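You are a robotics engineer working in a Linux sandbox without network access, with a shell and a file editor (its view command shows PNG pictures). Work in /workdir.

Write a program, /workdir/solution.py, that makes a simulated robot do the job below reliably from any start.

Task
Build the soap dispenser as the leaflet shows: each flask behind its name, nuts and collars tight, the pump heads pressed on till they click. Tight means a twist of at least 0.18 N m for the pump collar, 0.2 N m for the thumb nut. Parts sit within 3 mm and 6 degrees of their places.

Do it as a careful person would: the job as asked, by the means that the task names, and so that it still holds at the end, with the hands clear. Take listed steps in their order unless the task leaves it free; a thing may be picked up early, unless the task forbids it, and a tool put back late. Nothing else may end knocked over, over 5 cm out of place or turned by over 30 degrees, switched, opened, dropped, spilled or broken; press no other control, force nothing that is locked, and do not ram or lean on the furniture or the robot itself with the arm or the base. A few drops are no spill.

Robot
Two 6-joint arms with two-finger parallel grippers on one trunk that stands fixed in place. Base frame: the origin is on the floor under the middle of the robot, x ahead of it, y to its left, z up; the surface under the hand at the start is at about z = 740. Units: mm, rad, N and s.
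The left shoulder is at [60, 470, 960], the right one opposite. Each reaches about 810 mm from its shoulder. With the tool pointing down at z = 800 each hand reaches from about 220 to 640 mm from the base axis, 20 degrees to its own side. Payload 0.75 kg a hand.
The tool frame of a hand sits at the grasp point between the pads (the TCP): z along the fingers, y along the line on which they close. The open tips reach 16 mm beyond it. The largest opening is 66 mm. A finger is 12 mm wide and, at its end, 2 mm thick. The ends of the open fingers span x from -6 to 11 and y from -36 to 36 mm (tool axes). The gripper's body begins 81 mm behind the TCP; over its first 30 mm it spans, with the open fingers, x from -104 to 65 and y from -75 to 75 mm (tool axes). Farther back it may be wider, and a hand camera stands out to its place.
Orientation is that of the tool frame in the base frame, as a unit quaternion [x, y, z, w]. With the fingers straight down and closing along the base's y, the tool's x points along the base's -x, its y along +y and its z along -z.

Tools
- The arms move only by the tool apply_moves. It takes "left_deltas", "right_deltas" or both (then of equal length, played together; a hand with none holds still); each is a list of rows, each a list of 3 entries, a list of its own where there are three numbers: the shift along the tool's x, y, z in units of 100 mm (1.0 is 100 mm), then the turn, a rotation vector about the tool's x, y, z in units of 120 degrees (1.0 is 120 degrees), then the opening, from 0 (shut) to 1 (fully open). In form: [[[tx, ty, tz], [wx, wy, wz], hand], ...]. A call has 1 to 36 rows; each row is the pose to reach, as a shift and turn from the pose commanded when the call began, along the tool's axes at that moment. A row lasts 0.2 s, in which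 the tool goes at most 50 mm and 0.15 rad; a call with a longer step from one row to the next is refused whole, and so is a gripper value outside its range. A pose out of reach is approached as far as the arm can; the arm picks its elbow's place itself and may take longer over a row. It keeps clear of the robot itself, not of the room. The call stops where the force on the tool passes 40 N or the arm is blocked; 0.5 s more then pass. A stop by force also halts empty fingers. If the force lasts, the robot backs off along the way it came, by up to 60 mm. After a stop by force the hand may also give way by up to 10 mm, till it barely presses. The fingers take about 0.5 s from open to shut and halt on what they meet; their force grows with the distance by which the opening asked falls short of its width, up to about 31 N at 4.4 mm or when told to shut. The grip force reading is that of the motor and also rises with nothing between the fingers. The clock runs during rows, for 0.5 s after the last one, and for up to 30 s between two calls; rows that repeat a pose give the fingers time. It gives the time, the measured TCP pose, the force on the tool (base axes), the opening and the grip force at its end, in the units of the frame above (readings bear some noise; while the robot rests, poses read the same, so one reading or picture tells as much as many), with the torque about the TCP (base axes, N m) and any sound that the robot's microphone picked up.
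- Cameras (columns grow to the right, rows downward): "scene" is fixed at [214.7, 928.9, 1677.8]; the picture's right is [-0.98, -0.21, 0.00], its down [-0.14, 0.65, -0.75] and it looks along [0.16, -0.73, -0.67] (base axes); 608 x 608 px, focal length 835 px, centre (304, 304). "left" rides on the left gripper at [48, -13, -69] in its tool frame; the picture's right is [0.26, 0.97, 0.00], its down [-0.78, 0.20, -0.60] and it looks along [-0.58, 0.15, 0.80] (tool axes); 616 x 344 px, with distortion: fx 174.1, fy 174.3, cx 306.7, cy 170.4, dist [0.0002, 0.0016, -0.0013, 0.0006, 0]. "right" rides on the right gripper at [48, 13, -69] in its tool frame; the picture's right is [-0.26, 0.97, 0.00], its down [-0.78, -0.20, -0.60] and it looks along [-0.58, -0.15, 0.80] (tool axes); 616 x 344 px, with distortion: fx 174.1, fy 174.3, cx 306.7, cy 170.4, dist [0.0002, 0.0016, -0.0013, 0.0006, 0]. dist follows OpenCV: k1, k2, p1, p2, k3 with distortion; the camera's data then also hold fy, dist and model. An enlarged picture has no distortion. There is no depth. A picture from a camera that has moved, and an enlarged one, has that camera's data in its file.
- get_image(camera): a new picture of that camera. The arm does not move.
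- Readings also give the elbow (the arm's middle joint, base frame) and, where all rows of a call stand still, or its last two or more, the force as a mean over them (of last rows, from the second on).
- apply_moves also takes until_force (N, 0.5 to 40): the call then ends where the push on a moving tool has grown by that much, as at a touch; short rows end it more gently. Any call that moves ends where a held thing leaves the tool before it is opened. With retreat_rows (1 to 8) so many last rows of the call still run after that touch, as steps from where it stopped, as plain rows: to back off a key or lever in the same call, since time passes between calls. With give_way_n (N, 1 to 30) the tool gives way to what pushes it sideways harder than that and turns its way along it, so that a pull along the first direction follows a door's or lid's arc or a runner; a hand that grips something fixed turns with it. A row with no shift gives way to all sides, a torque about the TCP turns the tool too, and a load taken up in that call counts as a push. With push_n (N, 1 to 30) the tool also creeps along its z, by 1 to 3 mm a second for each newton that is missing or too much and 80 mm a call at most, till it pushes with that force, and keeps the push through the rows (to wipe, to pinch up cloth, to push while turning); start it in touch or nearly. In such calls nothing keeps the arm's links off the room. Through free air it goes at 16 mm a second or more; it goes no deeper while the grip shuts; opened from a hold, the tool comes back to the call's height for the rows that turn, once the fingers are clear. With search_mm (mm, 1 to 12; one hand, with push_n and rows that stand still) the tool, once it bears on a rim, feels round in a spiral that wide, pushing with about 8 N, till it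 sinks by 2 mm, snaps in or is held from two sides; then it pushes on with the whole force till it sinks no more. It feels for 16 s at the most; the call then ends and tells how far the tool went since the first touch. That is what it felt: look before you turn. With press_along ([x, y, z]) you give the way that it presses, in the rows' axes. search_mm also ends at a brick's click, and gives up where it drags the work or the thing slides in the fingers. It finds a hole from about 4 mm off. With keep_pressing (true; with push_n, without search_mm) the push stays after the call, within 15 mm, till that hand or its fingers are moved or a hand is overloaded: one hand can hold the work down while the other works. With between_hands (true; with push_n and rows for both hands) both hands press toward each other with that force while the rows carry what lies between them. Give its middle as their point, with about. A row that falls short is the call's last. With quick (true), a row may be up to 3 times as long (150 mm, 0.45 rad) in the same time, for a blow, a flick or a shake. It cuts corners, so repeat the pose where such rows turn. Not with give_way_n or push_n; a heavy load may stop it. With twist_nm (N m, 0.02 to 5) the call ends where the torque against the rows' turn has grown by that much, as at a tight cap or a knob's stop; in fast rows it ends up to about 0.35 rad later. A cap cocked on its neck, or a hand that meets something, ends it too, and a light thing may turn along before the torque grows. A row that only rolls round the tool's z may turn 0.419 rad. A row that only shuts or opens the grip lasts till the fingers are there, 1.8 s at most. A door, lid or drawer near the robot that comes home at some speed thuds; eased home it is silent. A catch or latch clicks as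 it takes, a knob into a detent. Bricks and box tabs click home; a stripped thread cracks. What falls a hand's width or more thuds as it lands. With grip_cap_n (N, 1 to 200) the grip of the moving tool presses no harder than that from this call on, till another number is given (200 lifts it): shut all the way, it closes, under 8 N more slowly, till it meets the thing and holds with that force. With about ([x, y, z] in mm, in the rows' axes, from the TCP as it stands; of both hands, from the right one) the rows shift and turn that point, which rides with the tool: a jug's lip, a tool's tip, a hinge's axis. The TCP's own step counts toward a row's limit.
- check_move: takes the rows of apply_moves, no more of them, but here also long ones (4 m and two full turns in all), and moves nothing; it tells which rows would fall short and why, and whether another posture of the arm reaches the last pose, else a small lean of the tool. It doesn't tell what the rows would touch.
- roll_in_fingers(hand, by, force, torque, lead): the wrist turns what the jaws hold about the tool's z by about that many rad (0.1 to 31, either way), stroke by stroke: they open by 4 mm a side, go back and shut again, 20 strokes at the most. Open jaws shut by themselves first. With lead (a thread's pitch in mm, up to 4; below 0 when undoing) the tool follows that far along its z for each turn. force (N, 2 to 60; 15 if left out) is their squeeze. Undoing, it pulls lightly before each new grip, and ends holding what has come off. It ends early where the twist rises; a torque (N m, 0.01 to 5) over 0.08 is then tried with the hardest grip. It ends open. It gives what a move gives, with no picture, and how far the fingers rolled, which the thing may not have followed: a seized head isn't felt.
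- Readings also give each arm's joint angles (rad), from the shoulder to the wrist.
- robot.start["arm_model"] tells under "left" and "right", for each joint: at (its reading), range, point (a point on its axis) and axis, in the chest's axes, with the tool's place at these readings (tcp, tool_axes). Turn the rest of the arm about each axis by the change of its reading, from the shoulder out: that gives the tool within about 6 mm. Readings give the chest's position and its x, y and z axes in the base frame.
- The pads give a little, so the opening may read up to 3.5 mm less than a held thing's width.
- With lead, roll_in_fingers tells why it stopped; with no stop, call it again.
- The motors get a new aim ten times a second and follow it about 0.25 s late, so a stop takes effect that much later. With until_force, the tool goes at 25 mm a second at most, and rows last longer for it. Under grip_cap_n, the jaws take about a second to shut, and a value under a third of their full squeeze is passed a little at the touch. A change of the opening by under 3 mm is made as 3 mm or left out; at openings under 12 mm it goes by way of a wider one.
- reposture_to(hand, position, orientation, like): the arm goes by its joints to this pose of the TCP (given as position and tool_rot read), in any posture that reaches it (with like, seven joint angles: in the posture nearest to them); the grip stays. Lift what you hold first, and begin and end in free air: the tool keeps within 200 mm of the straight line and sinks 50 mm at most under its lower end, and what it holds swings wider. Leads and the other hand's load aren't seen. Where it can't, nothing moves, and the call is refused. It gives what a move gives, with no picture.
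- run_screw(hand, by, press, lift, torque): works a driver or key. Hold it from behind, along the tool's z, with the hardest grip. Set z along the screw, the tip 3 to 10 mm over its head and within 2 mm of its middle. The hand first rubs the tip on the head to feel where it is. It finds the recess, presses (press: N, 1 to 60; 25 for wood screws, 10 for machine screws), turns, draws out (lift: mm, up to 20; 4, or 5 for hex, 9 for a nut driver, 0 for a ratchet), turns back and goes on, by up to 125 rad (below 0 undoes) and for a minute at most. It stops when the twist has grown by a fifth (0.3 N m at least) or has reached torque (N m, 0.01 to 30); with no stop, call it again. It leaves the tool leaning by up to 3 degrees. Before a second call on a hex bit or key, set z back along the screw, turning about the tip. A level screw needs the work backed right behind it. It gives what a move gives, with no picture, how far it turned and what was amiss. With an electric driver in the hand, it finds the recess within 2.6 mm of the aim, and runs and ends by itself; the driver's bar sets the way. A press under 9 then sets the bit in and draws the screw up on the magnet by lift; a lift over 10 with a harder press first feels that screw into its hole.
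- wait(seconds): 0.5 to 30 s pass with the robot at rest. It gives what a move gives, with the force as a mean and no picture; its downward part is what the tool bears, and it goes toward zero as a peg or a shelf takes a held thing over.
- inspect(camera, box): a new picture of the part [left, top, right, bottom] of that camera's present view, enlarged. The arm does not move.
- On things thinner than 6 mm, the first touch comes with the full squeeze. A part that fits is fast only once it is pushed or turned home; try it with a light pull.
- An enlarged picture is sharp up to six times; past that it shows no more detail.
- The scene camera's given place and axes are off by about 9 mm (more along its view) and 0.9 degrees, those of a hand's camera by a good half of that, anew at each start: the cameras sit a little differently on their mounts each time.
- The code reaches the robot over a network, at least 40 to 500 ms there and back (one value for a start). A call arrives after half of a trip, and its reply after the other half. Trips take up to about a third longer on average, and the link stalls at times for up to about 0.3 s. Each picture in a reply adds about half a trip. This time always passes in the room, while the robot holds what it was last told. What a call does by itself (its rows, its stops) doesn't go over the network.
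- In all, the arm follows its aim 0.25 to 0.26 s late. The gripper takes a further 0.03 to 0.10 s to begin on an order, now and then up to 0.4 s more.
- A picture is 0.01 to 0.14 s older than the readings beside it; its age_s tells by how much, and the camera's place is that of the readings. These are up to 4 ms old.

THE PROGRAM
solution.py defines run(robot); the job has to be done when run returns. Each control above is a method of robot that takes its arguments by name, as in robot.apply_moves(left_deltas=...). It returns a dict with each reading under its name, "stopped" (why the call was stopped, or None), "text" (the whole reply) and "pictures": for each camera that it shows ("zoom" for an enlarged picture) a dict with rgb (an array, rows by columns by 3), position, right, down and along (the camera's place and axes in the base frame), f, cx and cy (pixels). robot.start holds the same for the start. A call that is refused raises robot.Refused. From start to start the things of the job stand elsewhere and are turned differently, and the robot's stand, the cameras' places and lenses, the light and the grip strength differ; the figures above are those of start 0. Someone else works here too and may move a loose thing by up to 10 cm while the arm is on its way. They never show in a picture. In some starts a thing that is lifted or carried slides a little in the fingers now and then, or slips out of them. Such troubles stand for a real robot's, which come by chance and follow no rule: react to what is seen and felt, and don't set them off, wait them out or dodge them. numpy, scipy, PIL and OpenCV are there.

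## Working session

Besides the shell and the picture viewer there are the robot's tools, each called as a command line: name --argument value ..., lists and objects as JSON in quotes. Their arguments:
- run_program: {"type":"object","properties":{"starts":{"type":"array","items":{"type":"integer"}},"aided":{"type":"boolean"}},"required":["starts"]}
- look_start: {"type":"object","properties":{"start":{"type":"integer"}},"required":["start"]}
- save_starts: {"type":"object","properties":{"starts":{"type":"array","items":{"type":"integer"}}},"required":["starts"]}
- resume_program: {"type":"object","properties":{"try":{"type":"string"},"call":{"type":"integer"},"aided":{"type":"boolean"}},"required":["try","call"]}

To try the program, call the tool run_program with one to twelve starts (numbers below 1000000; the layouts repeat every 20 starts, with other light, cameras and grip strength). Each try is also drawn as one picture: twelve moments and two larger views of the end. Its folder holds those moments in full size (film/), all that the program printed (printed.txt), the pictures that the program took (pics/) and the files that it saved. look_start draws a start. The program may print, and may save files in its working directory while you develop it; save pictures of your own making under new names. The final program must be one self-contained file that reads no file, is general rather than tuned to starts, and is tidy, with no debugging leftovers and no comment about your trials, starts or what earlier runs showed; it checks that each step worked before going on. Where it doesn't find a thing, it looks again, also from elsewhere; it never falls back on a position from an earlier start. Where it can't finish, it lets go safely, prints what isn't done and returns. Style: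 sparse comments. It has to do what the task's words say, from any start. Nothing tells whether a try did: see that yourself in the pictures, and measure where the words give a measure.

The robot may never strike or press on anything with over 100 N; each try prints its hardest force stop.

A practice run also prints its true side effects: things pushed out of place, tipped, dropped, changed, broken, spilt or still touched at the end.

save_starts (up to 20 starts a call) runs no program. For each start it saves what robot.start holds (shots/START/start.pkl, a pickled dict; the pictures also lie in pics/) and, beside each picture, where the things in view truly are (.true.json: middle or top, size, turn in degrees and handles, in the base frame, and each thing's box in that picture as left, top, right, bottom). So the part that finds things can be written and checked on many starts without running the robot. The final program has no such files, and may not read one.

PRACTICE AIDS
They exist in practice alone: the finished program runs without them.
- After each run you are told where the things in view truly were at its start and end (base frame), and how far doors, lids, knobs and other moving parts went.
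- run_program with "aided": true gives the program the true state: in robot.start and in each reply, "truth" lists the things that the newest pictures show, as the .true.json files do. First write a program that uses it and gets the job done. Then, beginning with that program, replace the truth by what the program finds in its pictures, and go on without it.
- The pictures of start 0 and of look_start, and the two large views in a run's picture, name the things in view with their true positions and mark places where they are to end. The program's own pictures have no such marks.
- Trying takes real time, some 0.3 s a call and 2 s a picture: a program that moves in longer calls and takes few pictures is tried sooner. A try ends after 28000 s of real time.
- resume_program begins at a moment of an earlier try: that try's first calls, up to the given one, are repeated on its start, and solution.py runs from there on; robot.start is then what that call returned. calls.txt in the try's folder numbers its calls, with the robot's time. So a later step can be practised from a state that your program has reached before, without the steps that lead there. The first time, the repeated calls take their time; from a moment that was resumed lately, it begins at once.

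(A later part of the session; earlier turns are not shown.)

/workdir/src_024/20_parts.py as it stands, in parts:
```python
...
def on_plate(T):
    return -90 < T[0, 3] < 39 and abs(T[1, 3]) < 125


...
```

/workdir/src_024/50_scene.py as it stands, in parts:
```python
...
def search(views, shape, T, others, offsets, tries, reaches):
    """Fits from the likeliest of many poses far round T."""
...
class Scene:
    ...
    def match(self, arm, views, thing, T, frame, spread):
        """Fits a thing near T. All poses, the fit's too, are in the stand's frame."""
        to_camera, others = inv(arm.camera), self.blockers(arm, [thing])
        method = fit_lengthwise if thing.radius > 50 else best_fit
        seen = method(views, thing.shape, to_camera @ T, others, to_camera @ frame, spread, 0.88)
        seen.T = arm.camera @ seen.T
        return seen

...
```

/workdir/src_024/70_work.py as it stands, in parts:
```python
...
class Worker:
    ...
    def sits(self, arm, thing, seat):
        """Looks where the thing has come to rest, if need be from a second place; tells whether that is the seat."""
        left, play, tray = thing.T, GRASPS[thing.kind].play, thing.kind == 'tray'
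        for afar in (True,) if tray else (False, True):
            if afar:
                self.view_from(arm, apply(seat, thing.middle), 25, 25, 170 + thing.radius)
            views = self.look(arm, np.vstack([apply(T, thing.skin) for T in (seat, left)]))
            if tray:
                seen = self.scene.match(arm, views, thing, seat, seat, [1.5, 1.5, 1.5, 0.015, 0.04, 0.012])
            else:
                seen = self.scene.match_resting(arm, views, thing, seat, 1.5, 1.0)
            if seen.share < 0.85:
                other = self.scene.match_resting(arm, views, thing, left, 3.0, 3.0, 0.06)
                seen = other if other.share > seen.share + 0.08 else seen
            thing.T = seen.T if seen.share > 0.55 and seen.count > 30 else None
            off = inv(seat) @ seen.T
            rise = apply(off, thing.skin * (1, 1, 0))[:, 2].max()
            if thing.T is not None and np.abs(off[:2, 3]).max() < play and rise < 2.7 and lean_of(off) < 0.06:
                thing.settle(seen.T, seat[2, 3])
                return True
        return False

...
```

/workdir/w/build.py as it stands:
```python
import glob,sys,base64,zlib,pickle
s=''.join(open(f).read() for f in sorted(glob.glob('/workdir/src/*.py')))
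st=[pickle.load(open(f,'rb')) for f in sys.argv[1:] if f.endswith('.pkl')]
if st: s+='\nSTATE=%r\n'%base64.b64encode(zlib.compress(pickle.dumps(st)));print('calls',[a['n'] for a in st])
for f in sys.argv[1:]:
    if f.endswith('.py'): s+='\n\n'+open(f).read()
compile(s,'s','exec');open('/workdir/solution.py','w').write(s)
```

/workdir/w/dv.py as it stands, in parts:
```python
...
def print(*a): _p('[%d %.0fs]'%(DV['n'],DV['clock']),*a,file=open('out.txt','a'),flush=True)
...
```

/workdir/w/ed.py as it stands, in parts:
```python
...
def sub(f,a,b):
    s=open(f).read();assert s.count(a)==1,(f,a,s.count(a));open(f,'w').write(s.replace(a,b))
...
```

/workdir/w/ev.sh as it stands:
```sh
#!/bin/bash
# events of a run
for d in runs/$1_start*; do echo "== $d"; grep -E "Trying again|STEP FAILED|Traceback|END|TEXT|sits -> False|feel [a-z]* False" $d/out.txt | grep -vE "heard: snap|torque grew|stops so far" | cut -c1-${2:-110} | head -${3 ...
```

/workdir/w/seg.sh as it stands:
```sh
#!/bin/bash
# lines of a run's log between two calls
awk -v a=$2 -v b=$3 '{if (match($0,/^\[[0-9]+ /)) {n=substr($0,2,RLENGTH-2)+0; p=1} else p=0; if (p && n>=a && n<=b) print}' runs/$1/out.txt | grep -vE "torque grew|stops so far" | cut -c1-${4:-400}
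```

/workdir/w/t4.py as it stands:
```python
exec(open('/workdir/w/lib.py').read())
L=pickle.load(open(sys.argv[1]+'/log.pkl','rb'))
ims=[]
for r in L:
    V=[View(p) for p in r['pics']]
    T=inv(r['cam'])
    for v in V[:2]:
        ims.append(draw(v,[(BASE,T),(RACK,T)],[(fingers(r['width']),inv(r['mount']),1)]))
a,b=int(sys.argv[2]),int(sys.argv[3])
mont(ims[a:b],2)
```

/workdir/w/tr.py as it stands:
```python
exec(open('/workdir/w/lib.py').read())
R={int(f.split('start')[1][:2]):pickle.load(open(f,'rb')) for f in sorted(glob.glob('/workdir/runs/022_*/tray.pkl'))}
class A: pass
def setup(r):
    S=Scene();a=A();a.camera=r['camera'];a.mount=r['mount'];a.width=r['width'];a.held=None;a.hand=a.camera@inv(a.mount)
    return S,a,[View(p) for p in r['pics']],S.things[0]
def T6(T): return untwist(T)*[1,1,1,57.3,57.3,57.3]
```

```bash
cd /workdir; w/ev.sh 024 150 14; for r in 023 024; do for d in runs/${r}_start*; do echo -n "$d: "; grep -E "sits -> .* tray" $d/out.txt | cut -d']' -f2 | tr '\n' ';' | cut -c1-230; echo; done; done
```

```text
== runs/024_start56
[1243 1669s] END real 3397 moves 3102 pics 198
== runs/024_start67
[1459 1960s] sits -> False head -4.8 0.3 0.4 -0.0 -0.1 1.6
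[1584 2118s] END real 4104 moves 3711 pics 265
== runs/024_start68
[74 78s] sits -> False tray 5.0 -4.2 -8.2 0.8 -2.5 0.6
[74 78s] Trying again: no hand can take the tray
[88 90s] Trying again: no hand can take the tray
[94 102s] Trying again: no hand can take the tray
[99 108s] Trying again: no hand can take the tray
[105 113s] Trying again: no hand can take the tray
[110 118s] Trying again: no hand can take the tray
[115 124s] Trying again: no hand can take the tray
[115 124s] STEP FAILED set_tray the tray did not go into its place
[118 133s] END real 186 moves 100 pics 42
== runs/024_start76
[1147 1542s] sits -> False head -4.9 0.9 0.1 0.0 -0.1 -2.6
[1236 1632s] END real 3418 moves 3134 pics 183
== runs/024_start77
[93 131s]    TEXT heard: thud
[93 131s]    TEXT stopped in row 6 (left hand): the held thing left the tool; the commanded pose is now the measured one
[93 131s] Trying again: the left arm was stopped: stopped in row 6 (left hand): the held thing left the tool; the commanded pose is now the measured o
[190 219s] Trying again: no shampoo flask was found
[271 296s] Trying again: no shampoo flask was found
[353 374s] Trying again: no shampoo flask was found
[435 453s] Trying again: no shampoo flask was found
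[517 533s] Trying again: no shampoo flask was found
[599 612s] Trying again: no shampoo flask was found
[682 692s] Trying again: no shampoo flask was found
[682 692s] STEP FAILED set_flasks the shampoo flask did not go into its place
[685 702s] END real 935 moves 267 pics 516
== runs/024_start78
[888 1496s] Trying again: the collar is not where it was
[1315 2221s] END real 4164 moves 3741 pics 310
== runs/024_start79
[883 1231s]    TEXT stopped in row 4 (right hand): the held thing left the tool; the commanded pose is now the measured one
[883 1231s] Trying again: the right arm was stopped: stopped in row 4 (right hand): the held thing left the tool; the commanded pose is now the measur
[1648 2329s] END real 4580 moves 4157 pics 287
== runs/024_start80
[735 1098s] Trying again: the collar is not where it was
[1271 1944s] END real 3705 moves 3331 pics 259
== runs/024_start81
[1457 1859s] END real 3808 moves 3469 pics 214
== runs/024_start82
[77 85s] sits -> False tray -1.9 4.3 0.9 -0.9 0.7 -0.5
[120 130s] sits -> False tray -1.3 3.2 0.7 -1.1 0.5 -0.3
[159 172s] sits -> False tray -2.1 4.3 0.9 -0.9 0.6 -0.6
[195 210s] sits -> False tray -2.3 4.2 1.3 -0.9 0.7 -0.3
[233 251s] sits -> False tray -2.2 4.2 1.2 -0.9 0.7 -0.3
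[246 268s]    TEXT stopped in row 6 (left hand): the held thing left the tool; the commanded pose is now the measured one
[246 268s] Trying again: the left arm was stopped: stopped in row 6 (left hand): the held thing left the tool; the commanded pose is now the measured 
[265 293s] Trying again: the fingers missed the tray
[279 309s] Trying again: the fingers missed the tray
[279 309s] STEP FAILED set_tray the tray did not go into its place
[282 316s] END real 556 moves 435 pics 66
== runs/024_start83
[1382 2137s] END real 4155 moves 3774 pics 274
== runs/024_start84
[74 87s] sits -> False tray 2.5 -3.1 2.1 0.6 -1.4 0.0
[87 107s] Trying again: the fingers missed the tray
[129 150s] sits -> False tray 3.6 -3.9 2.4 -0.4 -0.1 0.9
[169 193s] sits -> False tray 3.4 -4.0 2.3 -0.2 -0.0 0.5
[203 231s] sits -> False tray 1.5 -4.5 1.1 -0.9 -0.1 0.6
[240 271s] sits -> False tray 3.6 -4.0 2.3 -0.3 -0.1 0.8
[280 314s] sits -> False tray 3.5 -4.0 2.4 -0.3 -0.0 0.6
[321 359s] sits -> False tray 2.7 -4.0 1.8 0.5 -1.1 0.4
[321 359s] STEP FAILED set_tray the tray did not go into its place
[324 366s] END real 672 moves 542 pics 70
runs/023_start64:  sits -> True tray 0.8 -0.3 0.0 0.0 0.0 0.6;

runs/023_start65:  sits -> True tray 0.7 0.9 0.0 0.0 0.0 -0.3; sits -> True tray -0.3 0.7 0.0 0.0 0.0 -0.3;

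runs/023_start66:  sits -> True tray -1.7 -0.7 0.0 0.0 0.0 0.2;

runs/023_start67: 
runs/023_start68:  sits -> True tray -0.4 0.5 0.0 0.0 0.0 -0.1;

runs/023_start69:  sits -> True tray 0.3 0.5 0.0 0.0 0.0 0.2;

runs/023_start70:  sits -> True tray 0.6 0.1 0.0 0.0 0.0 0.6;

runs/023_start71:  sits -> True tray -0.5 0.3 0.0 0.0 0.0 0.3;

runs/023_start72:  sits -> True tray 0.2 -0.1 0.0 0.0 0.0 0.2;

runs/023_start73:  sits -> True tray 0.5 0.7 0.0 0.0 0.0 0.3;

runs/023_start74:  sits -> True tray 0.5 -0.8 0.0 0.0 0.0 0.3;

runs/023_start75:  sits -> True tray -0.6 -0.8 0.0 0.0 0.0 -0.2;

runs/024_start56:  sits -> True tray 0.6 -0.5 0.0 0.0 0.0 0.2;

runs/024_start67:  sits -> True tray -0.2 0.4 0.0 0.0 0.0 0.3;

runs/024_start68:  sits -> False tray 5.0 -4.2 -8.2 0.8 -2.5 0.6;

runs/024_start76:  sits -> True tray 1.3 1.6 0.0 0.0 0.0 0.8;

runs/024_start77:  sits -> True tray -0.2 0.4 0.0 0.0 0.0 -0.0;

runs/024_start78:  sits -> True tray -0.5 -0.6 0.0 0.0 0.0 0.0;

runs/024_start79:  sits -> True tray -0.5 0.5 0.0 0.0 0.0 -0.0;

runs/024_start80:  sits -> True tray 0.4 0.4 0.0 0.0 0.0 0.2;

runs/024_start81:  sits -> True tray 1.6 -0.6 0.0 0.0 0.0 -0.6;

runs/024_start82:  sits -> False tray -1.9 4.3 0.9 -0.9 0.7 -0.5; sits -> False tray -1.3 3.2 0.7 -1.1 0.5 -0.3; sits -> False tray -2.1 4.3 0.9 -0.9 0.6 -0.6; sits -> False tray -2.3 4.2 1.3 -0.9 0.7 -0.3; sits -> False tray -2.2 4.2 1.2 -0.9 0.7 

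runs/024_start83:  sits -> True tray -0.1 -0.4 0.0 0.0 0.0 0.6;

runs/024_start84:  sits -> False tray 2.5 -3.1 2.1 0.6 -1.4 0.0; sits -> False tray 3.6 -3.9 2.4 -0.4 -0.1 0.9; sits -> False tray 3.4 -4.0 2.3 -0.2 -0.0 0.5; sits -> False tray 1.5 -4.5 1.1 -0.9 -0.1 0.6; sits -> False tray 3.6 -4.0 2.3 -0.3 -0.1 
```

```bash
cd /workdir; w/seg.sh 024_start68 40 75 420; ls runs/024_start68 | head -60; echo; w/seg.sh 024_start84 45 75 500
```

```text
[41 43s]   sight left False B 0.90/9 0.0 0.0 0.0 | -0.0 -0.0 0.0 
[41 43s]   sight left False S 0.93/25 0.0 0.0 0.0 | -0.0 -0.0 0.0 | slid -0.2 -0.1 0.1
[41 43s]   match tray 0.86/288 1.0 2.4 -2.9 -0.0 0.3 -0.3 @ -220.1 230.8 754.5
[45 47s] reach_for -> None 0.7 0.0 1.3
[47 49s] take -> None width 1.7
[50 56s]   sight left True B 0.96/269 3.7 -0.1 2.1 | -0.0 -0.8 0.4 
[50 56s]   sight left True S 0.91/531 0.4 -0.0 -0.1 | 0.1 0.0 -0.2 | slid 0.1 -0.2 -0.0
[50 56s]   match tray 0.94/161 1.2 0.5 3.8 0.0 -0.2 0.0 @ -54.1 0.1 804.6
[53 59s]   sight left True B 0.97/271 -0.2 -0.0 0.1 | 0.0 0.0 0.0 
[53 59s]   sight left True S 0.93/551 -0.0 0.4 -0.1 | 0.1 0.0 0.0 | slid 0.2 -0.0 -0.0
[53 59s]   match tray 0.90/156 -0.0 0.2 0.3 -0.0 0.0 -0.0 @ -57.1 1.0 787.2
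[54 60s]   pose err 1.5 0.5 20.8 -0.6 -0.3 -0.2 az -90
[68 72s]   feel tray True |1.8 -0.2 12.8 f2|1.3 -0.7 9.6 f2|1.1 -0.5 5.8 f2|0.8 -1.1 3.8 f2|0.7 -1.2 0.6 f2|0.9 -2.0 -0.4 f4|-0.2 -1.5 -2.4 f6|0.0 -1.5 -2.5 f8|1.3 -2.1 -2.3 f12|1.9 -2.5 -2.4 f10|1.8 -2.6 -2.4 f9|0.2 -1.5 -2.6 f8|-0.2 0.5 -3.8 f5|-0.3 0.4 -3.8 f5 rot -1.6 -1.9 -0.4
[74 78s]   sight left True B 0.84/59 -0.8 -0.2 0.3 | -0.1 0.2 0.1 
[74 78s]   sight left True SL 0.81/657 -0.2 -0.1 -0.4 | -0.0 0.1 0.0 | slid 0.1 -0.2 -0.1
[74 78s]   match tray 0.84/335 0.1 0.3 -2.4 -0.5 -0.9 -0.3 @ -59.0 0.0 764.0
[74 78s]   match tray 0.96/276 5.4 -4.1 -6.6 2.8 -0.5 1.0 @ -59.5 -0.1 762.4
[74 78s] sits -> False tray 5.0 -4.2 -8.2 0.8 -2.5 0.6
[74 78s] Trying again: no hand can take the tray
[74 78s] back_off 
calls.log
calls.txt
ck_find_stand.pkl
film
film.png
o0032_1_tray.jpg
o0033_2_flask.jpg
o0034_3_flask.jpg
o0035_4_flask.jpg
o0038_5_tray.jpg
o0041_6_tray.jpg
o0050_7_tray.jpg
o0053_8_tray.jpg
o0074_0_tray.jpg
o0074_9_tray.jpg
o0081_1_nut.jpg
o0082_2_nut.jpg
o0083_3_head.jpg
o0084_4_head.jpg
o0085_5_head.jpg
o0086_6_collar.jpg
o0087_7_collar.jpg
o0088_8_collar.jpg
o0094_9_collar.jpg
o0105_0_collar.jpg
out.txt
pics
printed.txt
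solution.py

[45 53s] reach_for -> None -0.7 -0.1 0.6
[47 55s] take -> None width 1.8
[50 63s]   sight left True B 0.90/256 0.3 0.5 0.7 | 0.2 -0.1 -0.1 
[50 63s]   sight left True S 0.90/573 0.3 0.0 -0.1 | 0.1 0.0 0.1 | slid 0.4 0.2 0.0
[50 63s]   match tray 0.81/178 1.0 0.2 2.6 -0.0 -1.0 -0.0 @ -57.7 -0.5 802.5
[53 65s]   sight left True B 0.92/254 -0.2 0.2 -0.1 | 0.1 -0.0 -0.0 
[53 65s]   sight left True S 0.88/529 -0.2 0.2 -0.2 | 0.1 0.0 -0.1 | slid 0.4 0.3 0.0
[53 65s]   match tray 0.83/181 -0.0 0.1 0.4 -0.1 0.1 -0.1 @ -58.7 1.8 783.1
[55 68s]   pose err 0.0 -1.3 16.3 -0.1 0.3 -0.1 az -90
[68 80s]   feel tray True |-0.2 1.7 8.3 f2|1.1 -0.6 6.2 f2|0.8 -0.4 3.9 f2|0.7 -0.6 1.7 f3|0.7 -1.3 -0.6 f2|1.1 -1.2 -0.8 f5|1.2 -1.0 -3.0 f4|1.2 -1.0 -3.3 f6|1.2 -0.9 -3.4 f10|1.2 -0.9 -3.4 f7|1.3 -1.0 -3.7 f5|-0.8 0.6 -3.4 f4|-0.8 0.8 -3.4 f4 rot 1.0 1.5 0.1
[74 87s]   sight left False B 0.68/52 0.0 0.0 0.0 | -0.0 -0.0 -0.0 
[74 87s]   sight left True SL 0.74/646 -0.9 -0.2 1.1 | -0.2 0.4 0.1 | slid 0.5 0.4 0.0
[74 87s]   match tray 0.88/403 2.5 -3.1 2.1 0.6 -1.4 0.0 @ -59.0 0.0 764.0
[74 87s] sits -> False tray 2.5 -3.1 2.1 0.6 -1.4 0.0
[74 87s] reach_for tray left cost 0.2 direct True tilt 10 az -90 at -61.6 3.1 766.1
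```

```bash
cd /workdir; cat w/mont.py; ls runs/024_start84/o0074* runs/024_start82/o0077*; python3 w/mont.py 2 1.3 /tmp/m.png runs/024_start68/o0074_9* runs/024_start68/o0074_0* runs/024_start84/o0074* runs/024_start82/o0077*
```

```text
import sys,cv2,numpy as np
def mont(files,cols,scale=1.0,out='w/m.png',labels=None):
    ims=[cv2.imread(f) if isinstance(f,str) else f for f in files]
    ims=[cv2.resize(i,None,fx=scale,fy=scale,interpolation=cv2.INTER_AREA if scale<1 else cv2.INTER_CUBIC) for i in ims]
    h=max(i.shape[0] for i in ims); w=max(i.shape[1] for i in ims)
    rows=(len(ims)+cols-1)//cols
    M=np.zeros((rows*h,cols*w,3),np.uint8)
    for k,i in enumerate(ims):
        r,c=divmod(k,cols); M[r*h:r*h+i.shape[0],c*w:c*w+i.shape[1]]=i
        t=labels[k] if labels else (files[k].split('/')[-1] if isinstance(files[k],str) else str(k))
        cv2.putText(M,t,(c*w+3,r*h+14),0,0.45,(0,255,255),1)
    cv2.imwrite(out,M)
if __name__=='__main__':
    mont(sys.argv[4:],int(sys.argv[1]),float(sys.argv[2]),sys.argv[3])
runs/024_start82/o0077_9_tray.jpg
runs/024_start84/o0074_9_tray.jpg
```

View /tmp/m.png

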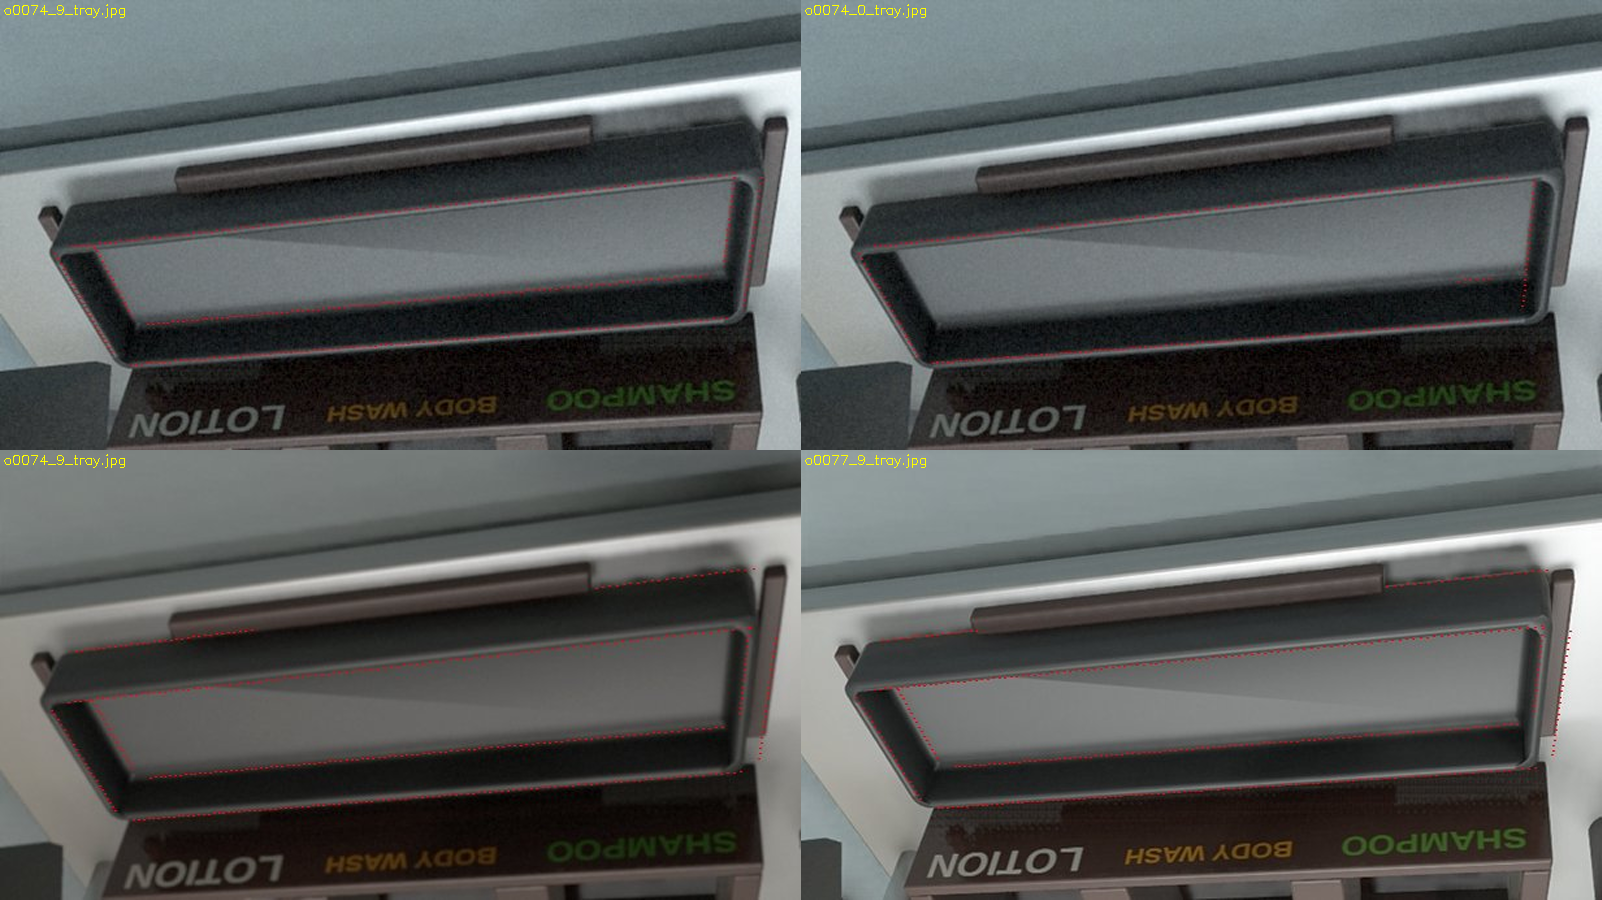

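```bash
cd /workdir; w/seg.sh 024_start77 74 100 300; cat runs/024_start77/printed.txt | tail -n 30 | cut -c1-400; cat w/calls.py; python3 w/calls.py 024_start77 82 96
```

```text
[76 104s]   sight left True B 0.85/67 -0.1 0.2 0.4 | -0.1 0.1 0.1 
[76 104s]   sight left True SL 0.80/707 -0.1 -0.1 -0.4 | -0.0 0.1 0.1 | slid 0.2 0.1 0.1
[76 104s]   match tray 0.93/385 -0.3 0.4 -0.9 -0.3 0.2 -0.0 @ -59.0 0.0 764.0
[76 104s] sits -> True tray -0.2 0.4 0.0 0.0 0.0 -0.0
[76 104s] CHECKPOINT set_tray 76
[76 104s] put shampoo flask 0.0 60.0 764.0 ========
[76 104s] survey left (-20, 245, 790)
[79 109s]   sight left True B 0.90/324 -0.3 -0.8 -0.4 | -0.1 0.1 -0.1 
[79 109s]   sight left True S 0.91/735 -0.3 0.7 0.4 | 0.0 0.0 -0.1 | slid -0.2 0.8 0.0
[79 109s] reach_for shampoo flask left cost 0.1 direct True tilt 30 az -145 at -60.2 200.6 752.0
[82 116s]   sight left True B 0.76/276 0.8 1.2 -1.0 | 0.4 -0.2 0.0 
[82 116s]   sight left True S 0.89/573 1.4 -0.0 0.7 | -0.0 -0.1 -0.2 | slid 0.4 0.7 -0.1
[82 116s]   match shampoo flask 0.79/370 -0.8 0.2 0.1 -0.0 0.2 0.1 @ -59.2 200.6 752.0
[85 118s]   sight left True B 0.82/290 0.3 0.5 -0.2 | 0.2 -0.1 0.1 
[85 118s]   sight left True S 0.85/538 -0.9 -0.8 -0.7 | 0.0 0.0 0.1 | slid -0.0 0.2 -0.0
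[85 118s]   match shampoo flask 0.80/371 1.0 -0.2 0.5 0.1 0.1 -0.2 @ -60.7 200.2 752.1
[90 125s] reach_for -> None 0.1 -0.9 -0.6
[92 128s] take -> None width 21.8
[93 131s]    TEXT heard: thud
[93 131s]    TEXT stopped in row 6 (left hand): the held thing left the tool; the commanded pose is now the measured one
[93 131s] Trying again: the left arm was stopped: stopped in row 6 (left hand): the held thing left the tool; the commanded pose is now the measured one
[93 131s] back_off 
[96 135s] survey left (-20, 245, 790)
[99 140s]   sight left True B 0.88/331 -0.3 -0.7 -0.5 | -0.2 0.2 0.1 
[99 140s]   sight left True S 0.92/762 -0.5 0.5 0.4 | 0.0 0.0 0.0 | slid -0.4 0.7 0.0
[100 140s]   match lotion flask 0.35/146 3.7 -4.2 -0.2 0.2 -0.1 -8.9 @ -61.3 290.0 752.0
import re,sys
for c in open('/workdir/runs/%s/calls.log'%sys.argv[1]).read().split('\n#'):
    n=int(c.split()[0].strip('#'));h=c.split('\n')[0];s='left' if 'left_d' in h else 'right'
    if int(sys.argv[2])<=n<=int(sys.argv[3]): print(n,s[0],h.split(': ',1)[1][:-1],*[re.search(s+'_'+k+': (.*)',c).group(1).replace(',','') for k in('position','joint angles','ft_force')])
83 l 4 [494.1 217.9 886.7] [0.365 0.75 0.0 1.072 0.414 1.559 -2.232] [1.6 0.5 2.6]
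86 l 1 [494.1 217.2 876.8] [0.367 0.763 0.0 1.082 0.414 1.538 -2.239] [1.6 -0.4 1.8]
87 l 1 [493.8 217.4 870.7] [0.367 0.768 0.0 1.094 0.414 1.522 -2.248] [1.1 0.4 3.0]
88 l 1 [493.3 217.5 867.4] [0.367 0.773 0.0 1.096 0.415 1.52 -2.251] [-0.9 0.1 2.0]
89 l 1 [493.6 217.2 866.2] [0.367 0.775 0.0 1.096 0.415 1.515 -2.255] [-0.8 -0.4 2.6]
90 l 1 [494.3 217.3 863.8] [0.367 0.78 0.0 1.096 0.415 1.511 -2.257] [-0.5 0.6 2.8]
91 l 1 [494.3 217.4 863.1] [0.367 0.78 0.0 1.098 0.417 1.508 -2.258] [4.1 -1.6 4.4]
92 l 5 [493.4 216.1 908.4] [0.367 0.733 0.0 1.033 0.422 1.613 -2.208] [0.6 0.5 -4.3]
93 l 22 [498.2 205.8 1042.7] [0.379 0.761 0.0 0.524 0.476 1.995 -1.871] [9.2 -3.5 4.0]
94 l 1 [498.2 205.8 1042.6] [0.379 0.761 0.0 0.524 0.476 1.995 -1.871] [9.5 -3.2 4.0]
95 l 1 [498.1 205.6 1039.2] [0.379 0.763 0.0 0.534 0.478 1.99 -1.871] [12.9 -5.4 4.7]
96 l 4 [481.2 211.6 1074.5] [0.379 0.686 0.0 0.552 0.492 2.033 -1.836] [15.8 -6.2 5.9]
```

View /workdir/runs/024_start77/film.png

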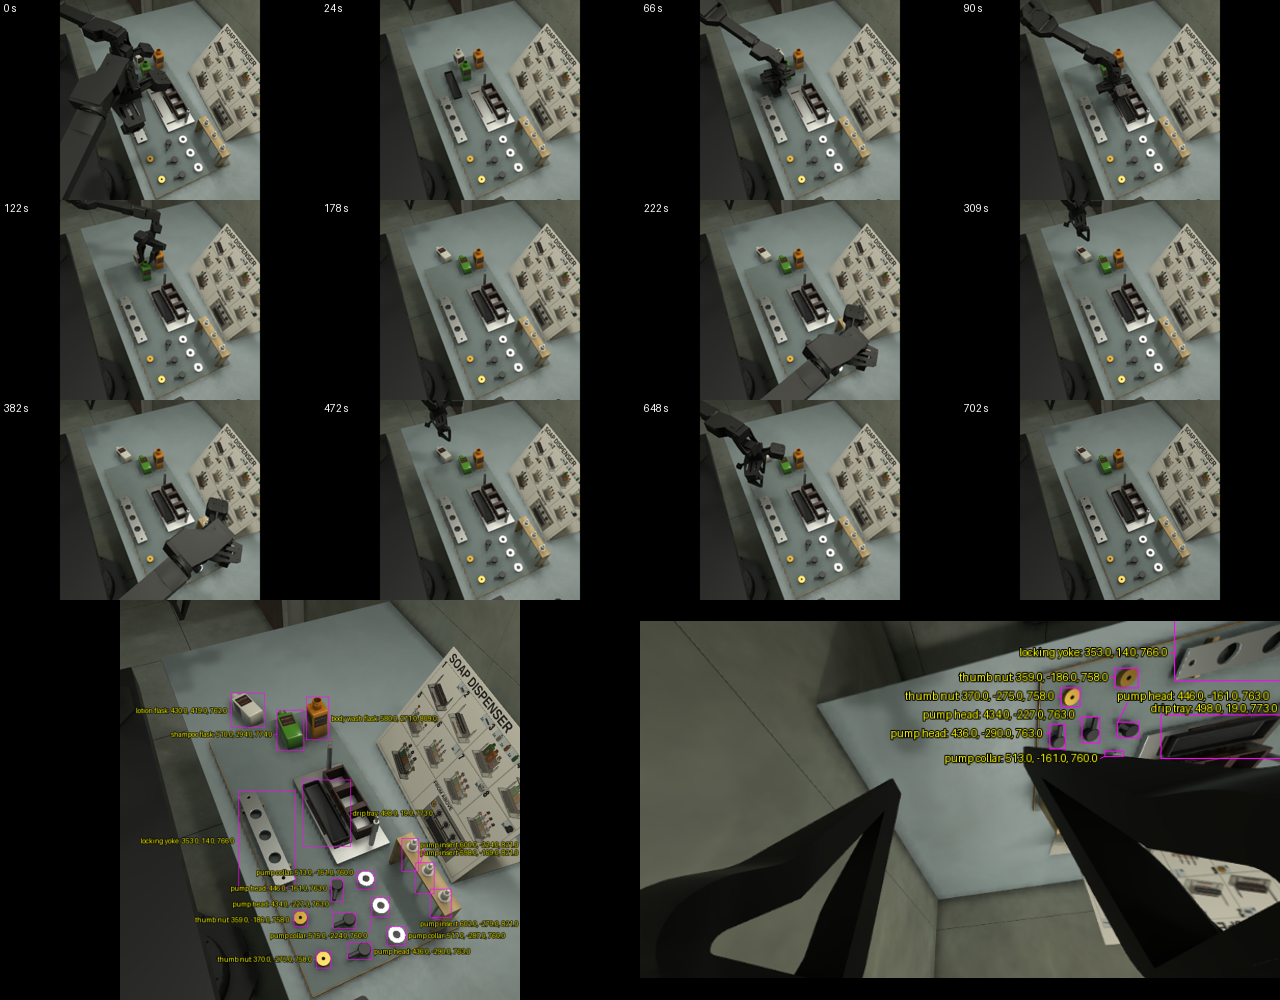

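```bash
cd /workdir; for d in runs/018_* runs/021_* runs/023_* runs/024_*; do awk -v d=$d '/\] put /{p=$4" "$5} /TEXT.*left the tool/{print d, $1,$2, p} /TEXT heard: thud/{print d,$1,$2,"thud"}' $d/out.txt; done; grep -c . /dev/null; grep -h "STEP FAILED" runs/018_*/out.txt runs/021_*/out.txt runs/023_*/out.txt | cut -c1-100
```

```text
runs/018_start41 [546 835s] nut 0.0
runs/018_start46 [1296 2356s] thud
runs/018_start47 [47 52s] tray -59.0
runs/018_start48 [683 890s] thud
runs/021_start57 [608 852s] insert 0.4
runs/021_start57 [631 873s] insert 0.4
runs/021_start59 [285 300s] nut 0.0
runs/023_start68 [569 781s] nut 0.0
runs/024_start77 [93 131s] thud
runs/024_start77 [93 131s] shampoo flask
runs/024_start79 [883 1231s] insert 0.4
runs/024_start82 [246 268s] tray -59.0
0
[1777 2080s] STEP FAILED press_heads the head did not go into its place
[1274 1292s] STEP FAILED set_inserts the insert did not go into its place
[2006 3258s] STEP FAILED press_heads the head did not go into its place
[606 822s] STEP FAILED screw_nuts the nut did not get tight
[681 889s] STEP FAILED set_inserts the insert did not go into its place
[1169 1660s] STEP FAILED press_heads a spout does not point over the tray
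[1468 1630s] STEP FAILED screw_collars the collar did not go into its place
[1175 1264s] STEP FAILED set_inserts the insert did not go into its place
[1178 1365s] STEP FAILED set_inserts the insert did not go into its place
[1243 1601s] STEP FAILED set_inserts the insert did not go into its place
[88 100s] STEP FAILED set_tray the tray did not go into its place
[1067 1408s] STEP FAILED screw_collars the collar did not go into its place
```

```bash
cd /workdir; cat w/lib.py | head -60; cat w/mock.py; cat w/ed.py; cat /tmp/t4.py; ls runs | tr '\n' ' '; df -h /workdir | tail -n 1
```

```text
# dev helpers on top of the program's sources
import sys,pickle,time,glob,os,json
sys.path.insert(0,'/workdir/w')
for f in sorted(glob.glob('/workdir/src/*.py')): exec(compile(open(f).read(),f,'exec'))
from mont import mont
np.set_printoptions(precision=2,suppress=True,linewidth=200)
def draw(view,items,others=(),gain=0.7):
    im=(255*(view.rgb[:,:,::-1]/255.)**gain).astype('uint8').copy()
    for k,(s,T) in enumerate(items):
        P,D,n=seen_edges(s,T,[(a,b,-.25) for a,b in items if a is not s or b is not T]+list(others))
        keep,uv,nn=view.outline(apply(T,P),D@T[:3,:3].T,n,4)
        for u,v in np.round(uv).astype(int): im[v,u]=(0,0,255);im[v,u+1]=(0,0,255)
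    return im
def truth0(start):
    T={}
    for c in ['scene','left','right']:
        for t in json.load(open(f'/workdir/shots/{start%20}/pics/000_{c}.true.json'))['things']: T[(t['name'],tuple(t['centre']))]=t
    return list(T.values())
KIND={'locking yoke':'yoke','thumb nut':'nut','pump collar':'collar','pump head':'head','pump insert':'insert','drip tray':'tray'}
def board0(tr):
    y=[a for a in tr if a['name']=='locking yoke'][0]
    R=rot_z(rad(y['yaw']+90));return pose(np.array(y['centre'])*[1,1,0]+R@[205.3,0,0],R)
def parts0(tr,B):
    return [(KIND.get(t['name'],'flask'),inv(B)@upright(t['centre'][0],t['centre'][1],t['foot_top_z'][0],rad(t['yaw']+90))@pose([10.6*(t['name']=='pump head'),0,0])) for t in tr]
def plot(series,title='',size=(300,240),lines=False,lim=None):
    W,H=size;im=np.full((H,W,3),255,np.uint8);X=np.concatenate([s[0] for s in series]);Y=np.concatenate([s[1] for s in series])
    x0,x1,y0,y1=lim or (X.min(),X.max()+1e-9,Y.min(),Y.max()+1e-9)
    px=lambda x,y:(int(8+(x-x0)/(x1-x0)*(W-16)),int(H-16-(y-y0)/(y1-y0)*(H-34)))
    cv2.line(im,px(x0,0),px(x1,0),(200,200,200));cv2.line(im,px(0,y0),px(0,y1),(200,200,200))
    for (x,y),c in zip(series,[(200,0,0),(0,0,220),(0,150,0),(150,0,150),(0,150,200),(0,0,0)]*3):
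        P=[px(a,b) for a,b in zip(x,y)]
        for p in P: cv2.circle(im,p,2,c,-1)
        if lines: cv2.polylines(im,[np.array(P)],False,c)
    cv2.putText(im,f'{title} y {y0:.2f}..{y1:.2f}',(20,12),0,.42,(0,0,0));cv2.putText(im,f'x {x0:.2f}..{x1:.2f}',(20,H-3),0,.42,(0,0,0));cv2.rectangle(im,(0,0),(W-1,H-1),(0,0,0));return im
class FakeArm:
    def __init__(s,side):
        s.side=side;s.chain=Chain(side);s.calibration=Calibration(s.chain,pose((520,40,0)));s.held=None
    hand=Arm.hand;camera=Arm.camera
    def load(s,r): s.q=r['q'];s.width=r['width'];s.mount=r['mount'];V=[View(p) for p in r['pics']];s.whole=V[0];return V
def named0(start):
    tr=truth0(start);B=board0(tr)
    return [(t['name'],k,T) for t,(k,T) in zip(tr,parts0(tr,B))]
def surveys():
    for run in sorted(glob.glob('/workdir/runs/01[23]_*')):
        yield int(run.split('start')[1]),pickle.load(open(run+'/log.pkl','rb'))
# offline smoke test of solution.py: perfect kinematic arm, vision stubbed. usage: mock.py layout
import sys,pickle,os,json,time
import numpy as np
lay=int(sys.argv[1]);os.makedirs('/tmp/mock',exist_ok=True);os.chdir('/tmp/mock');os.system('rm -f /tmp/mock/*')
L={};exec(open('/workdir/w/lib.py').read(),L)
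exec(compile(open('/workdir/solution.py').read(),'solution.py','exec'))
st=pickle.load(open(f'/workdir/shots/{lay}/start.pkl','rb'));B=L['board0'](L['truth0'](lay));PARTS=L['named0'](lay)
class Mock:
    class Refused(Exception): pass
    def __init__(s):
        s.start=st;s.r=dict(st);s.t=0;s.tw=0;s.floor=None;s.want=20
        s.cmd={k:pose(st[k+'_position'],Rotation.from_quat(st[k+'_tool_rot']).as_matrix()) for k in('left','right')}
    def inspect(s,camera,box): s.t+=.15;return {'pictures':{'zoom':st['pictures'][camera]},'text':''}
    def apply_moves(s,**k):
        sd='left' if 'left_deltas' in k else 'right';rows=k[sd+'_deltas'];json.dumps(k);assert 1<=len(rows)<=36
        P=[np.eye(4)]+[twist(np.r_[np.array(r[0])*100,np.array(r[1])*rad(120)]) for r in rows]
        for a,b in zip(P,P[1:]):
            d=untwist(inv(a)@b);assert norm(d[:3])<=50 and norm(d[3:])<=.15,d
        assert all(0<=r[2]<=1 for r in rows)
        T=s.cmd[sd]=s.cmd[sd]@P[-1];s.t+=.2*len(rows)+.7;r=s.r=dict(s.r);r['stopped']=None;r['text']='';r['clock']=s.t
        if s.floor: T=raised(T,max(0,s.floor(T)))
        if 'twist_nm' in k:
            s.tw+=1
            if s.tw%8 in(6,7,0): r['stopped']='twist';r['text']='torque grew'
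        if 'push' in os.environ.get('M','')+'push' and getattr(s,'pushing',0): r['text']='heard: snap'
        r[sd+'_position']=list(T[:3,3]);r[sd+'_tool_rot']=list(Rotation.from_matrix(T[:3,:3]).as_quat());r[sd+'_grip_width']=max(66*rows[-1][2],s.want-1.5)
        return r
M=Mock()
def cal(self,arm):
    arm.calibration=Calibration(arm.chain,B);self.view_from(arm,(-40,0,770),25,20,370);return True
Worker.calibrate=cal
Scene.sight=lambda *a:True
Scene.match=lambda self,arm,views,thing,T,*a,**k:Fit(T,1.0,200,np.eye(6)*1e-4)
def sv(self,arm,spot,az,tilt,wanted):
    self.view_from(arm,spot,az,tilt,310)
    for t in self.scene.things:
        if t.T is None and t.kind in wanted and not any(a.held is t for a in self.arms):
            for i,(n,k,T) in enumerate(PARTS):
                if k==t.kind and (k!='flask' or n==t.name): t.T=T;PARTS.pop(i);break
Worker.survey=sv
_tk=Worker.reach_for
def tk(self,m): M.want=GRASPS[m.thing.kind].width;M.pushing=0;return _tk(self,m)
Worker.reach_for=tk
_sk=Arm.lower
def sk(arm,point,goal,least,*a,**k):
    M.k=getattr(M,'k',0)+1;blk=8*(least<0 and os.environ.get('BLOCK')==arm.held.kind and M.k%16<9)
    M.floor=lambda T:goal[2]+blk-apply(T@HAND_IN_TOOL,point)[2]
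    try: return _sk(arm,point,goal,least,*a,**k)
    finally: M.floor=None;M.cmd[arm.side]=arm.chain.forward(arm.q);arm.command=arm.q.copy()
Arm.lower=sk
_st=Arm.strain
def stn(self,*a): M.pushing=1;return _st(self,*a)*0
Arm.strain=stn
t0=time.time();run(M);sys.stdout.write('sim %.0f s, cpu %.0f s\n'%(M.t,time.time()-t0))
if os.path.exists('out.txt'): os.system('grep -A25 Traceback out.txt; tail -%s out.txt | cut -c1-200'%(sys.argv[2] if len(sys.argv)>2 else 2))
import re
def sub(f,a,b):
    s=open(f).read();assert s.count(a)==1,(f,a,s.count(a));open(f,'w').write(s.replace(a,b))
def cut(f,a,b,new):
    s=open(f).read();i=s.index(a);j=s.index(b,i) if b else len(s);open(f,'w').write(s[:i]+new+s[j:])
exec(open('/workdir/w/tr.py').read())
for s,recs in R.items():
    for k,r in enumerate(recs):
        if r["n"]>60: continue
        S,a,V,t=setup(r);o=[]
        base=S.match(a,V,t,r['T'],r['frame'],r['spread'])
        for d in(-25,-9,9,25):
            seen=S.match(a,V,t,r['T']@pose((0,d,0)),r['frame'],r['spread']);o.append('%5.1f(%.2f)'%((inv(base.T)@seen.T)[1,3],seen.share))
        print(s,r['n'],'H' if r['held'] else ' ','%.2f %5.1f |'%(base.share,(inv(r['T'])@base.T)[1,3]),*o)
002_start2 003_start2 004_start2 005_start10 005_start2 005_start5 006_start2 006_start5 007_start2 008_start5 009_start5 010_start5 011_start21 011_start23 011_start27 011_start29 011_start31 011_start32 011_start38 011_start39 012_start21 013_start23 013_start27 013_start29 013_start31 013_start32 013_start38 013_start39 014_start21 015_start21 015_start27 015_start32 016_start21 017_start0 017_start12 017_start13 017_start16 017_start4 017_start6 018_start40 018_start41 018_start42 018_start43 018_start44 018_start45 018_start46 018_start47 018_start48 018_start49 018_start50 018_start51 019_start43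 020_start43 021_start52 021_start53 021_start54 021_start55 021_start56 021_start57 021_start58 021_start59 021_start60 021_start61 021_start62 021_start63 022_start52 022_start55 022_start57 022_start63 023_start64 023_start65 023_start66 023_start67 023_start68 023_start69 023_start70 023_start71 023_start72 023_start73 023_start74 023_start75 024_start56 024_start67 024_start68 024_start76 024_start77 024_start78 024_start79 024_start80 024_start81 024_start82 024_start83 024_start84 /dev/vda        252G  6.1G   76G   8% /
```

```bash
cd /workdir; for x in "018_start41 546" "018_start47 47" "021_start57 608" "021_start57 631" "021_start59 285" "023_start68 569" "024_start79 883" "024_start82 246" "018_start48 683"; do set -- $x; echo "== $x"; python3 w/calls.py $1 $(($2-2)) $2 | cut -c1-40; grep -A22 "^#$2 " runs/$1/calls.log | grep -E "stopped|heard" | cut -c1-60; grep -E "take ->" runs/$1/out.txt | awk -v n=$2 '{k=substr($1,2)+0; if (k<=n) l=$0} END{print l}'; done
```

```text
== 018_start41 546
545 r 1 [550.9 -8.8 882.9] [0.588 1.031 
546 r 17, 'twist_nm': 0.28 [549.3 -5.5 8
stopped in row 15 (right hand): the held thing left the tool
[414 580s] take -> None width 23.9
== 018_start47 47
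45 l 1 [343.5 235.2 777.2] [0.747 0.463 
46 l 1 [343.7 235.5 777.0] [0.745 0.463 
47 l 32 [341.7 233.7 889.5] [0.745 0.218
stopped in row 4 (left hand): the held thing left the tool; 
[46 50s] take -> None width 1.9
== 021_start57 608
606 r 1 [600.2 -288.2 872.1] [0.019 0.91
607 r 1 [602.5 -294.5 872.0] [0.007 0.91
608 r 23 [602.0 -293.9 961.5] [0.007 0.8
stopped in row 4 (right hand): the held thing left the tool;
[607 851s] take -> None width 12.6
== 021_start57 631
629 r 1 [588.0 -164.1 875.8] [0.78 0.784
630 r 1 [584.0 -158.6 876.5] [0.794 0.78
631 r 13 [582.6 -159.4 939.1] [0.796 0.6
stopped in row 3 (right hand): the held thing left the tool;
[630 872s] take -> None width 10.4
== 021_start59 285
283 l 1 [371.3 -8.6 769.5] [0.89 0.801 0
284 l 1 [370.8 -9.1 768.8] [0.892 0.801 
285 l 15 [373.0 -7.2 897.1] [0.894 0.586
stopped in row 5 (left hand): the held thing left the tool; 
[284 298s] take -> None width 24.5
== 023_start68 569
568 r 1 [530.8 -14.1 884.1] [0.627 0.953
569 r 16, 'twist_nm': 0.28 [526.4 -11.2 
stopped in row 15 (right hand): the held thing left the tool
[413 524s] take -> None width 23.8
== 024_start79 883
881 r 1 [603.2 -65.3 872.1] [0.817 0.894
882 r 1 [599.1 -63.6 872.8] [0.827 0.89 
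883 r 11 [596.0 -62.3 898.1] [0.829 0.84
stopped in row 4 (right hand): the held thing left the tool;
[829 1175s] take -> None width 12.4
== 024_start82 246
244 l 1 [470.9 75.8 789.5] [0.698 0.888 
245 l 2 [470.4 74.9 806.2] [0.698 0.859 
246 l 8 [469.8 72.7 907.9] [0.7 0.766 0.
stopped in row 6 (left hand): the held thing left the tool; 
[245 266s] take -> None width 1.9
== 018_start48 683
681 r 3 [493.1 21.7 1090.1] [0.892 0.548
682 r 1 [492.6 22.1 1091.1] [0.895 0.548
683 r 1 [492.8 22.7 1091.7] [0.895 0.548
[626 839s] take -> None width 12.5
```

```bash
cd /workdir; cat > /tmp/sl.py <<'E'
import re,glob
# how far things slid in the fingers: first match after take
for f in sorted(glob.glob('runs/02[134]_*/out.txt')):
    L=open(f).read().split('\n');o=[]
    held=False
    for l in L:
        if 'take ->' in l: held=True
        if ' feel ' in l or 'back_off' in l: held=False
        m=re.search(r'match ([a-z ]+) (\S+)/(\d+) (\S+) (\S+) (\S+) (\S+) (\S+) (\S+) @',l)
        if held and m:
            v=[float(x) for x in m.groups()[3:]]
            if max(abs(v[0]),abs(v[2]))>4.5 or abs(v[4])>4: o.append('%s%s %.0f,%.0f,%.0f°'%(l.split()[0],m.group(1).split()[-1],v[0],v[2],v[4]))
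    if o: print(f[5:16],*o[:8])
E
python3 /tmp/sl.py
```

```text
021_start52 [52tray 5,-1,1°
021_start54 [686insert -1,0,-4°
021_start59 [809insert 4,5,-1°
021_start60 [52tray 1,3,4°
023_start67 [50tray 5,1,3°
024_start77 [50tray 1,5,2°
024_start82 [174tray 0,5,-1°
024_start84 [103tray -6,6,-1° [143tray 3,5,-2° [143tray -2,6,-0° [217tray 1,5,-0° [255tray -1,5,-1°
```

```bash
cd /workdir; cat > /tmp/e.py <<'E'
exec(open('w/ed.py').read())
sub('src/50_scene.py',"method = fit_lengthwise if thing.radius > 50 else best_fit","method = fit_lengthwise if thing.radius > 50 and (thing is arm.held or not on_plate(T)) else best_fit")
sub('src/70_work.py',"""                seen = other if other.share > seen.share + 0.08 else seen
""","""                if other.share > seen.share + 0.08 and other.count > seen.count and other.T[2, 3] > seat[2, 3] - 3:
                    seen = other
""")
E
python3 /tmp/e.py
w/seg.sh 024_start79 825 900 420 | grep -v sight | head -40; grep -h "sits -> False" runs/02[134]_*/out.txt | grep -v tray | cut -c1-90
```

```text
[827 1171s] reach_for -> None -0.3 0.3 1.1
[829 1175s] take -> None width 12.4
[832 1176s]   match insert 0.87/190 0.8 0.1 1.0 0.6 0.7 -0.4 @ -0.2 -2.1 906.2
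[835 1179s]   match insert 0.89/197 0.0 -0.0 -0.1 0.0 0.2 -0.0 @ -70.4 -1.3 918.0
[838 1183s]   match insert 0.88/194 -0.0 0.0 0.1 0.0 -0.2 -0.0 @ 0.6 -0.4 897.0
[839 1183s]   match body wash flask 1.00/10 -0.7 -0.3 -0.1 0.0 -0.1 -0.0 @ 0.0 0.1 764.0
[839 1183s]   centre 0.0 0.0
[839 1183s]   pose err -0.8 -0.9 119.0 -0.1 0.2 0.6 az -19
[861 1205s]   feel insert True |-0.1 -0.2 107.4 f3|-0.3 0.3 94.4 f2|0.1 -0.0 83.2 f2|0.1 0.3 71.8 f2|0.7 0.3 58.5 f2|0.0 0.7 48.9 f2|0.5 0.4 43.2 f3|0.8 0.7 40.0 f2|0.9 0.9 38.5 f2|0.9 1.3 36.4 f3|1.0 1.5 34.3 f3|1.1 1.5 31.4 f3|0.5 0.6 28.7 f2|-0.3 -0.1 26.6 f2|-0.6 0.2 20.4 f2|-0.1 0.1 13.3 f3|-0.7 0.6 6.2 f3|-0.3 -0.2 3.2 f2|-0.1 -0.4 0.5 f3|0.2 -0.7 -1.0 f3|0.6 -0.8 -1.1 f5|1.9 -1.4 -1.2 f6 rot -0.5 0.6 1.2
[866 1209s]   match insert 0.93/208 -0.9 -0.6 0.7 -0.0 -0.1 -0.0 @ 0.0 0.1 777.9
[866 1209s] sits -> True insert -0.4 1.1 0.0 0.0 0.0 -0.0
[866 1209s] put insert 0.4 -60.0 777.9 ========
[866 1209s] survey right (-20, -245, 790)
[870 1217s] reach_for insert right cost 2.8 direct True tilt 60 az 0 at 36.8 -188.8 755.6
[873 1220s]   match insert 0.91/174 0.3 -0.2 0.0 -0.1 -0.1 -0.0 @ 36.7 -188.8 755.6
[876 1223s]   match insert 0.96/222 -0.2 0.2 0.3 0.0 -0.0 -0.0 @ 37.0 -189.0 755.6
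[881 1228s] reach_for -> None -0.1 -0.9 -2.2
[883 1231s]    TEXT stopped in row 4 (right hand): the held thing left the tool; the commanded pose is now the measured one
[883 1231s] Trying again: the right arm was stopped: stopped in row 4 (right hand): the held thing left the tool; the commanded pose is now the measured one
[883 1231s] back_off 
[886 1235s] survey right (-20, -245, 790)
[890 1237s]   match insert 0.98/210 1.5 0.7 -0.1 0.0 -0.0 0.0 @ 36.5 -188.9 755.6
[890 1237s] reach_for insert right cost 2.9 direct True tilt 60 az 0 at 38.0 -188.2 755.6
[893 1241s]   match insert 0.90/179 -0.5 -0.3 0.1 0.0 -0.1 -0.0 @ 38.0 -188.3 755.6
[896 1243s]   match insert 0.98/225 -0.2 0.3 0.3 0.0 -0.0 0.0 @ 37.4 -188.6 755.7
[1200 1888s] sits -> False head -6.7 2.1 0.6 0.1 -0.2 1.6
[256 268s] sits -> False yoke 2.1 -0.8 9.6 -4.9 3.0 0.4
[1110 1404s] sits -> False collar -1.2 -6.0 0.3 0.0 -0.0 -0.0
[1250 1613s] sits -> False collar 1.0 -8.8 0.4 -0.3 0.1 -0.7
[1235 1564s] sits -> False head -10.2 3.3 0.4 0.0 0.1 -0.2
[1313 1653s] sits -> False head -6.1 1.2 1.0 0.0 -0.1 0.6
[1199 1586s] sits -> False head -6.1 -2.1 0.6 0.0 -0.0 0.1
[1459 1960s] sits -> False head -4.8 0.3 0.4 -0.0 -0.1 1.6
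[1147 1542s] sits -> False head -4.9 0.9 0.1 0.0 -0.1 -2.6
```

```bash
cd /workdir; python3 w/build.py w/dv.py && python3 w/mock.py 3 | tail -n 3
```

```text
[1051 1203s] CHECKPOINT clear_hands 1051
[1051 1203s] END real 28 moves 0 pics 0
sim 1203 s, cpu 28 s
```

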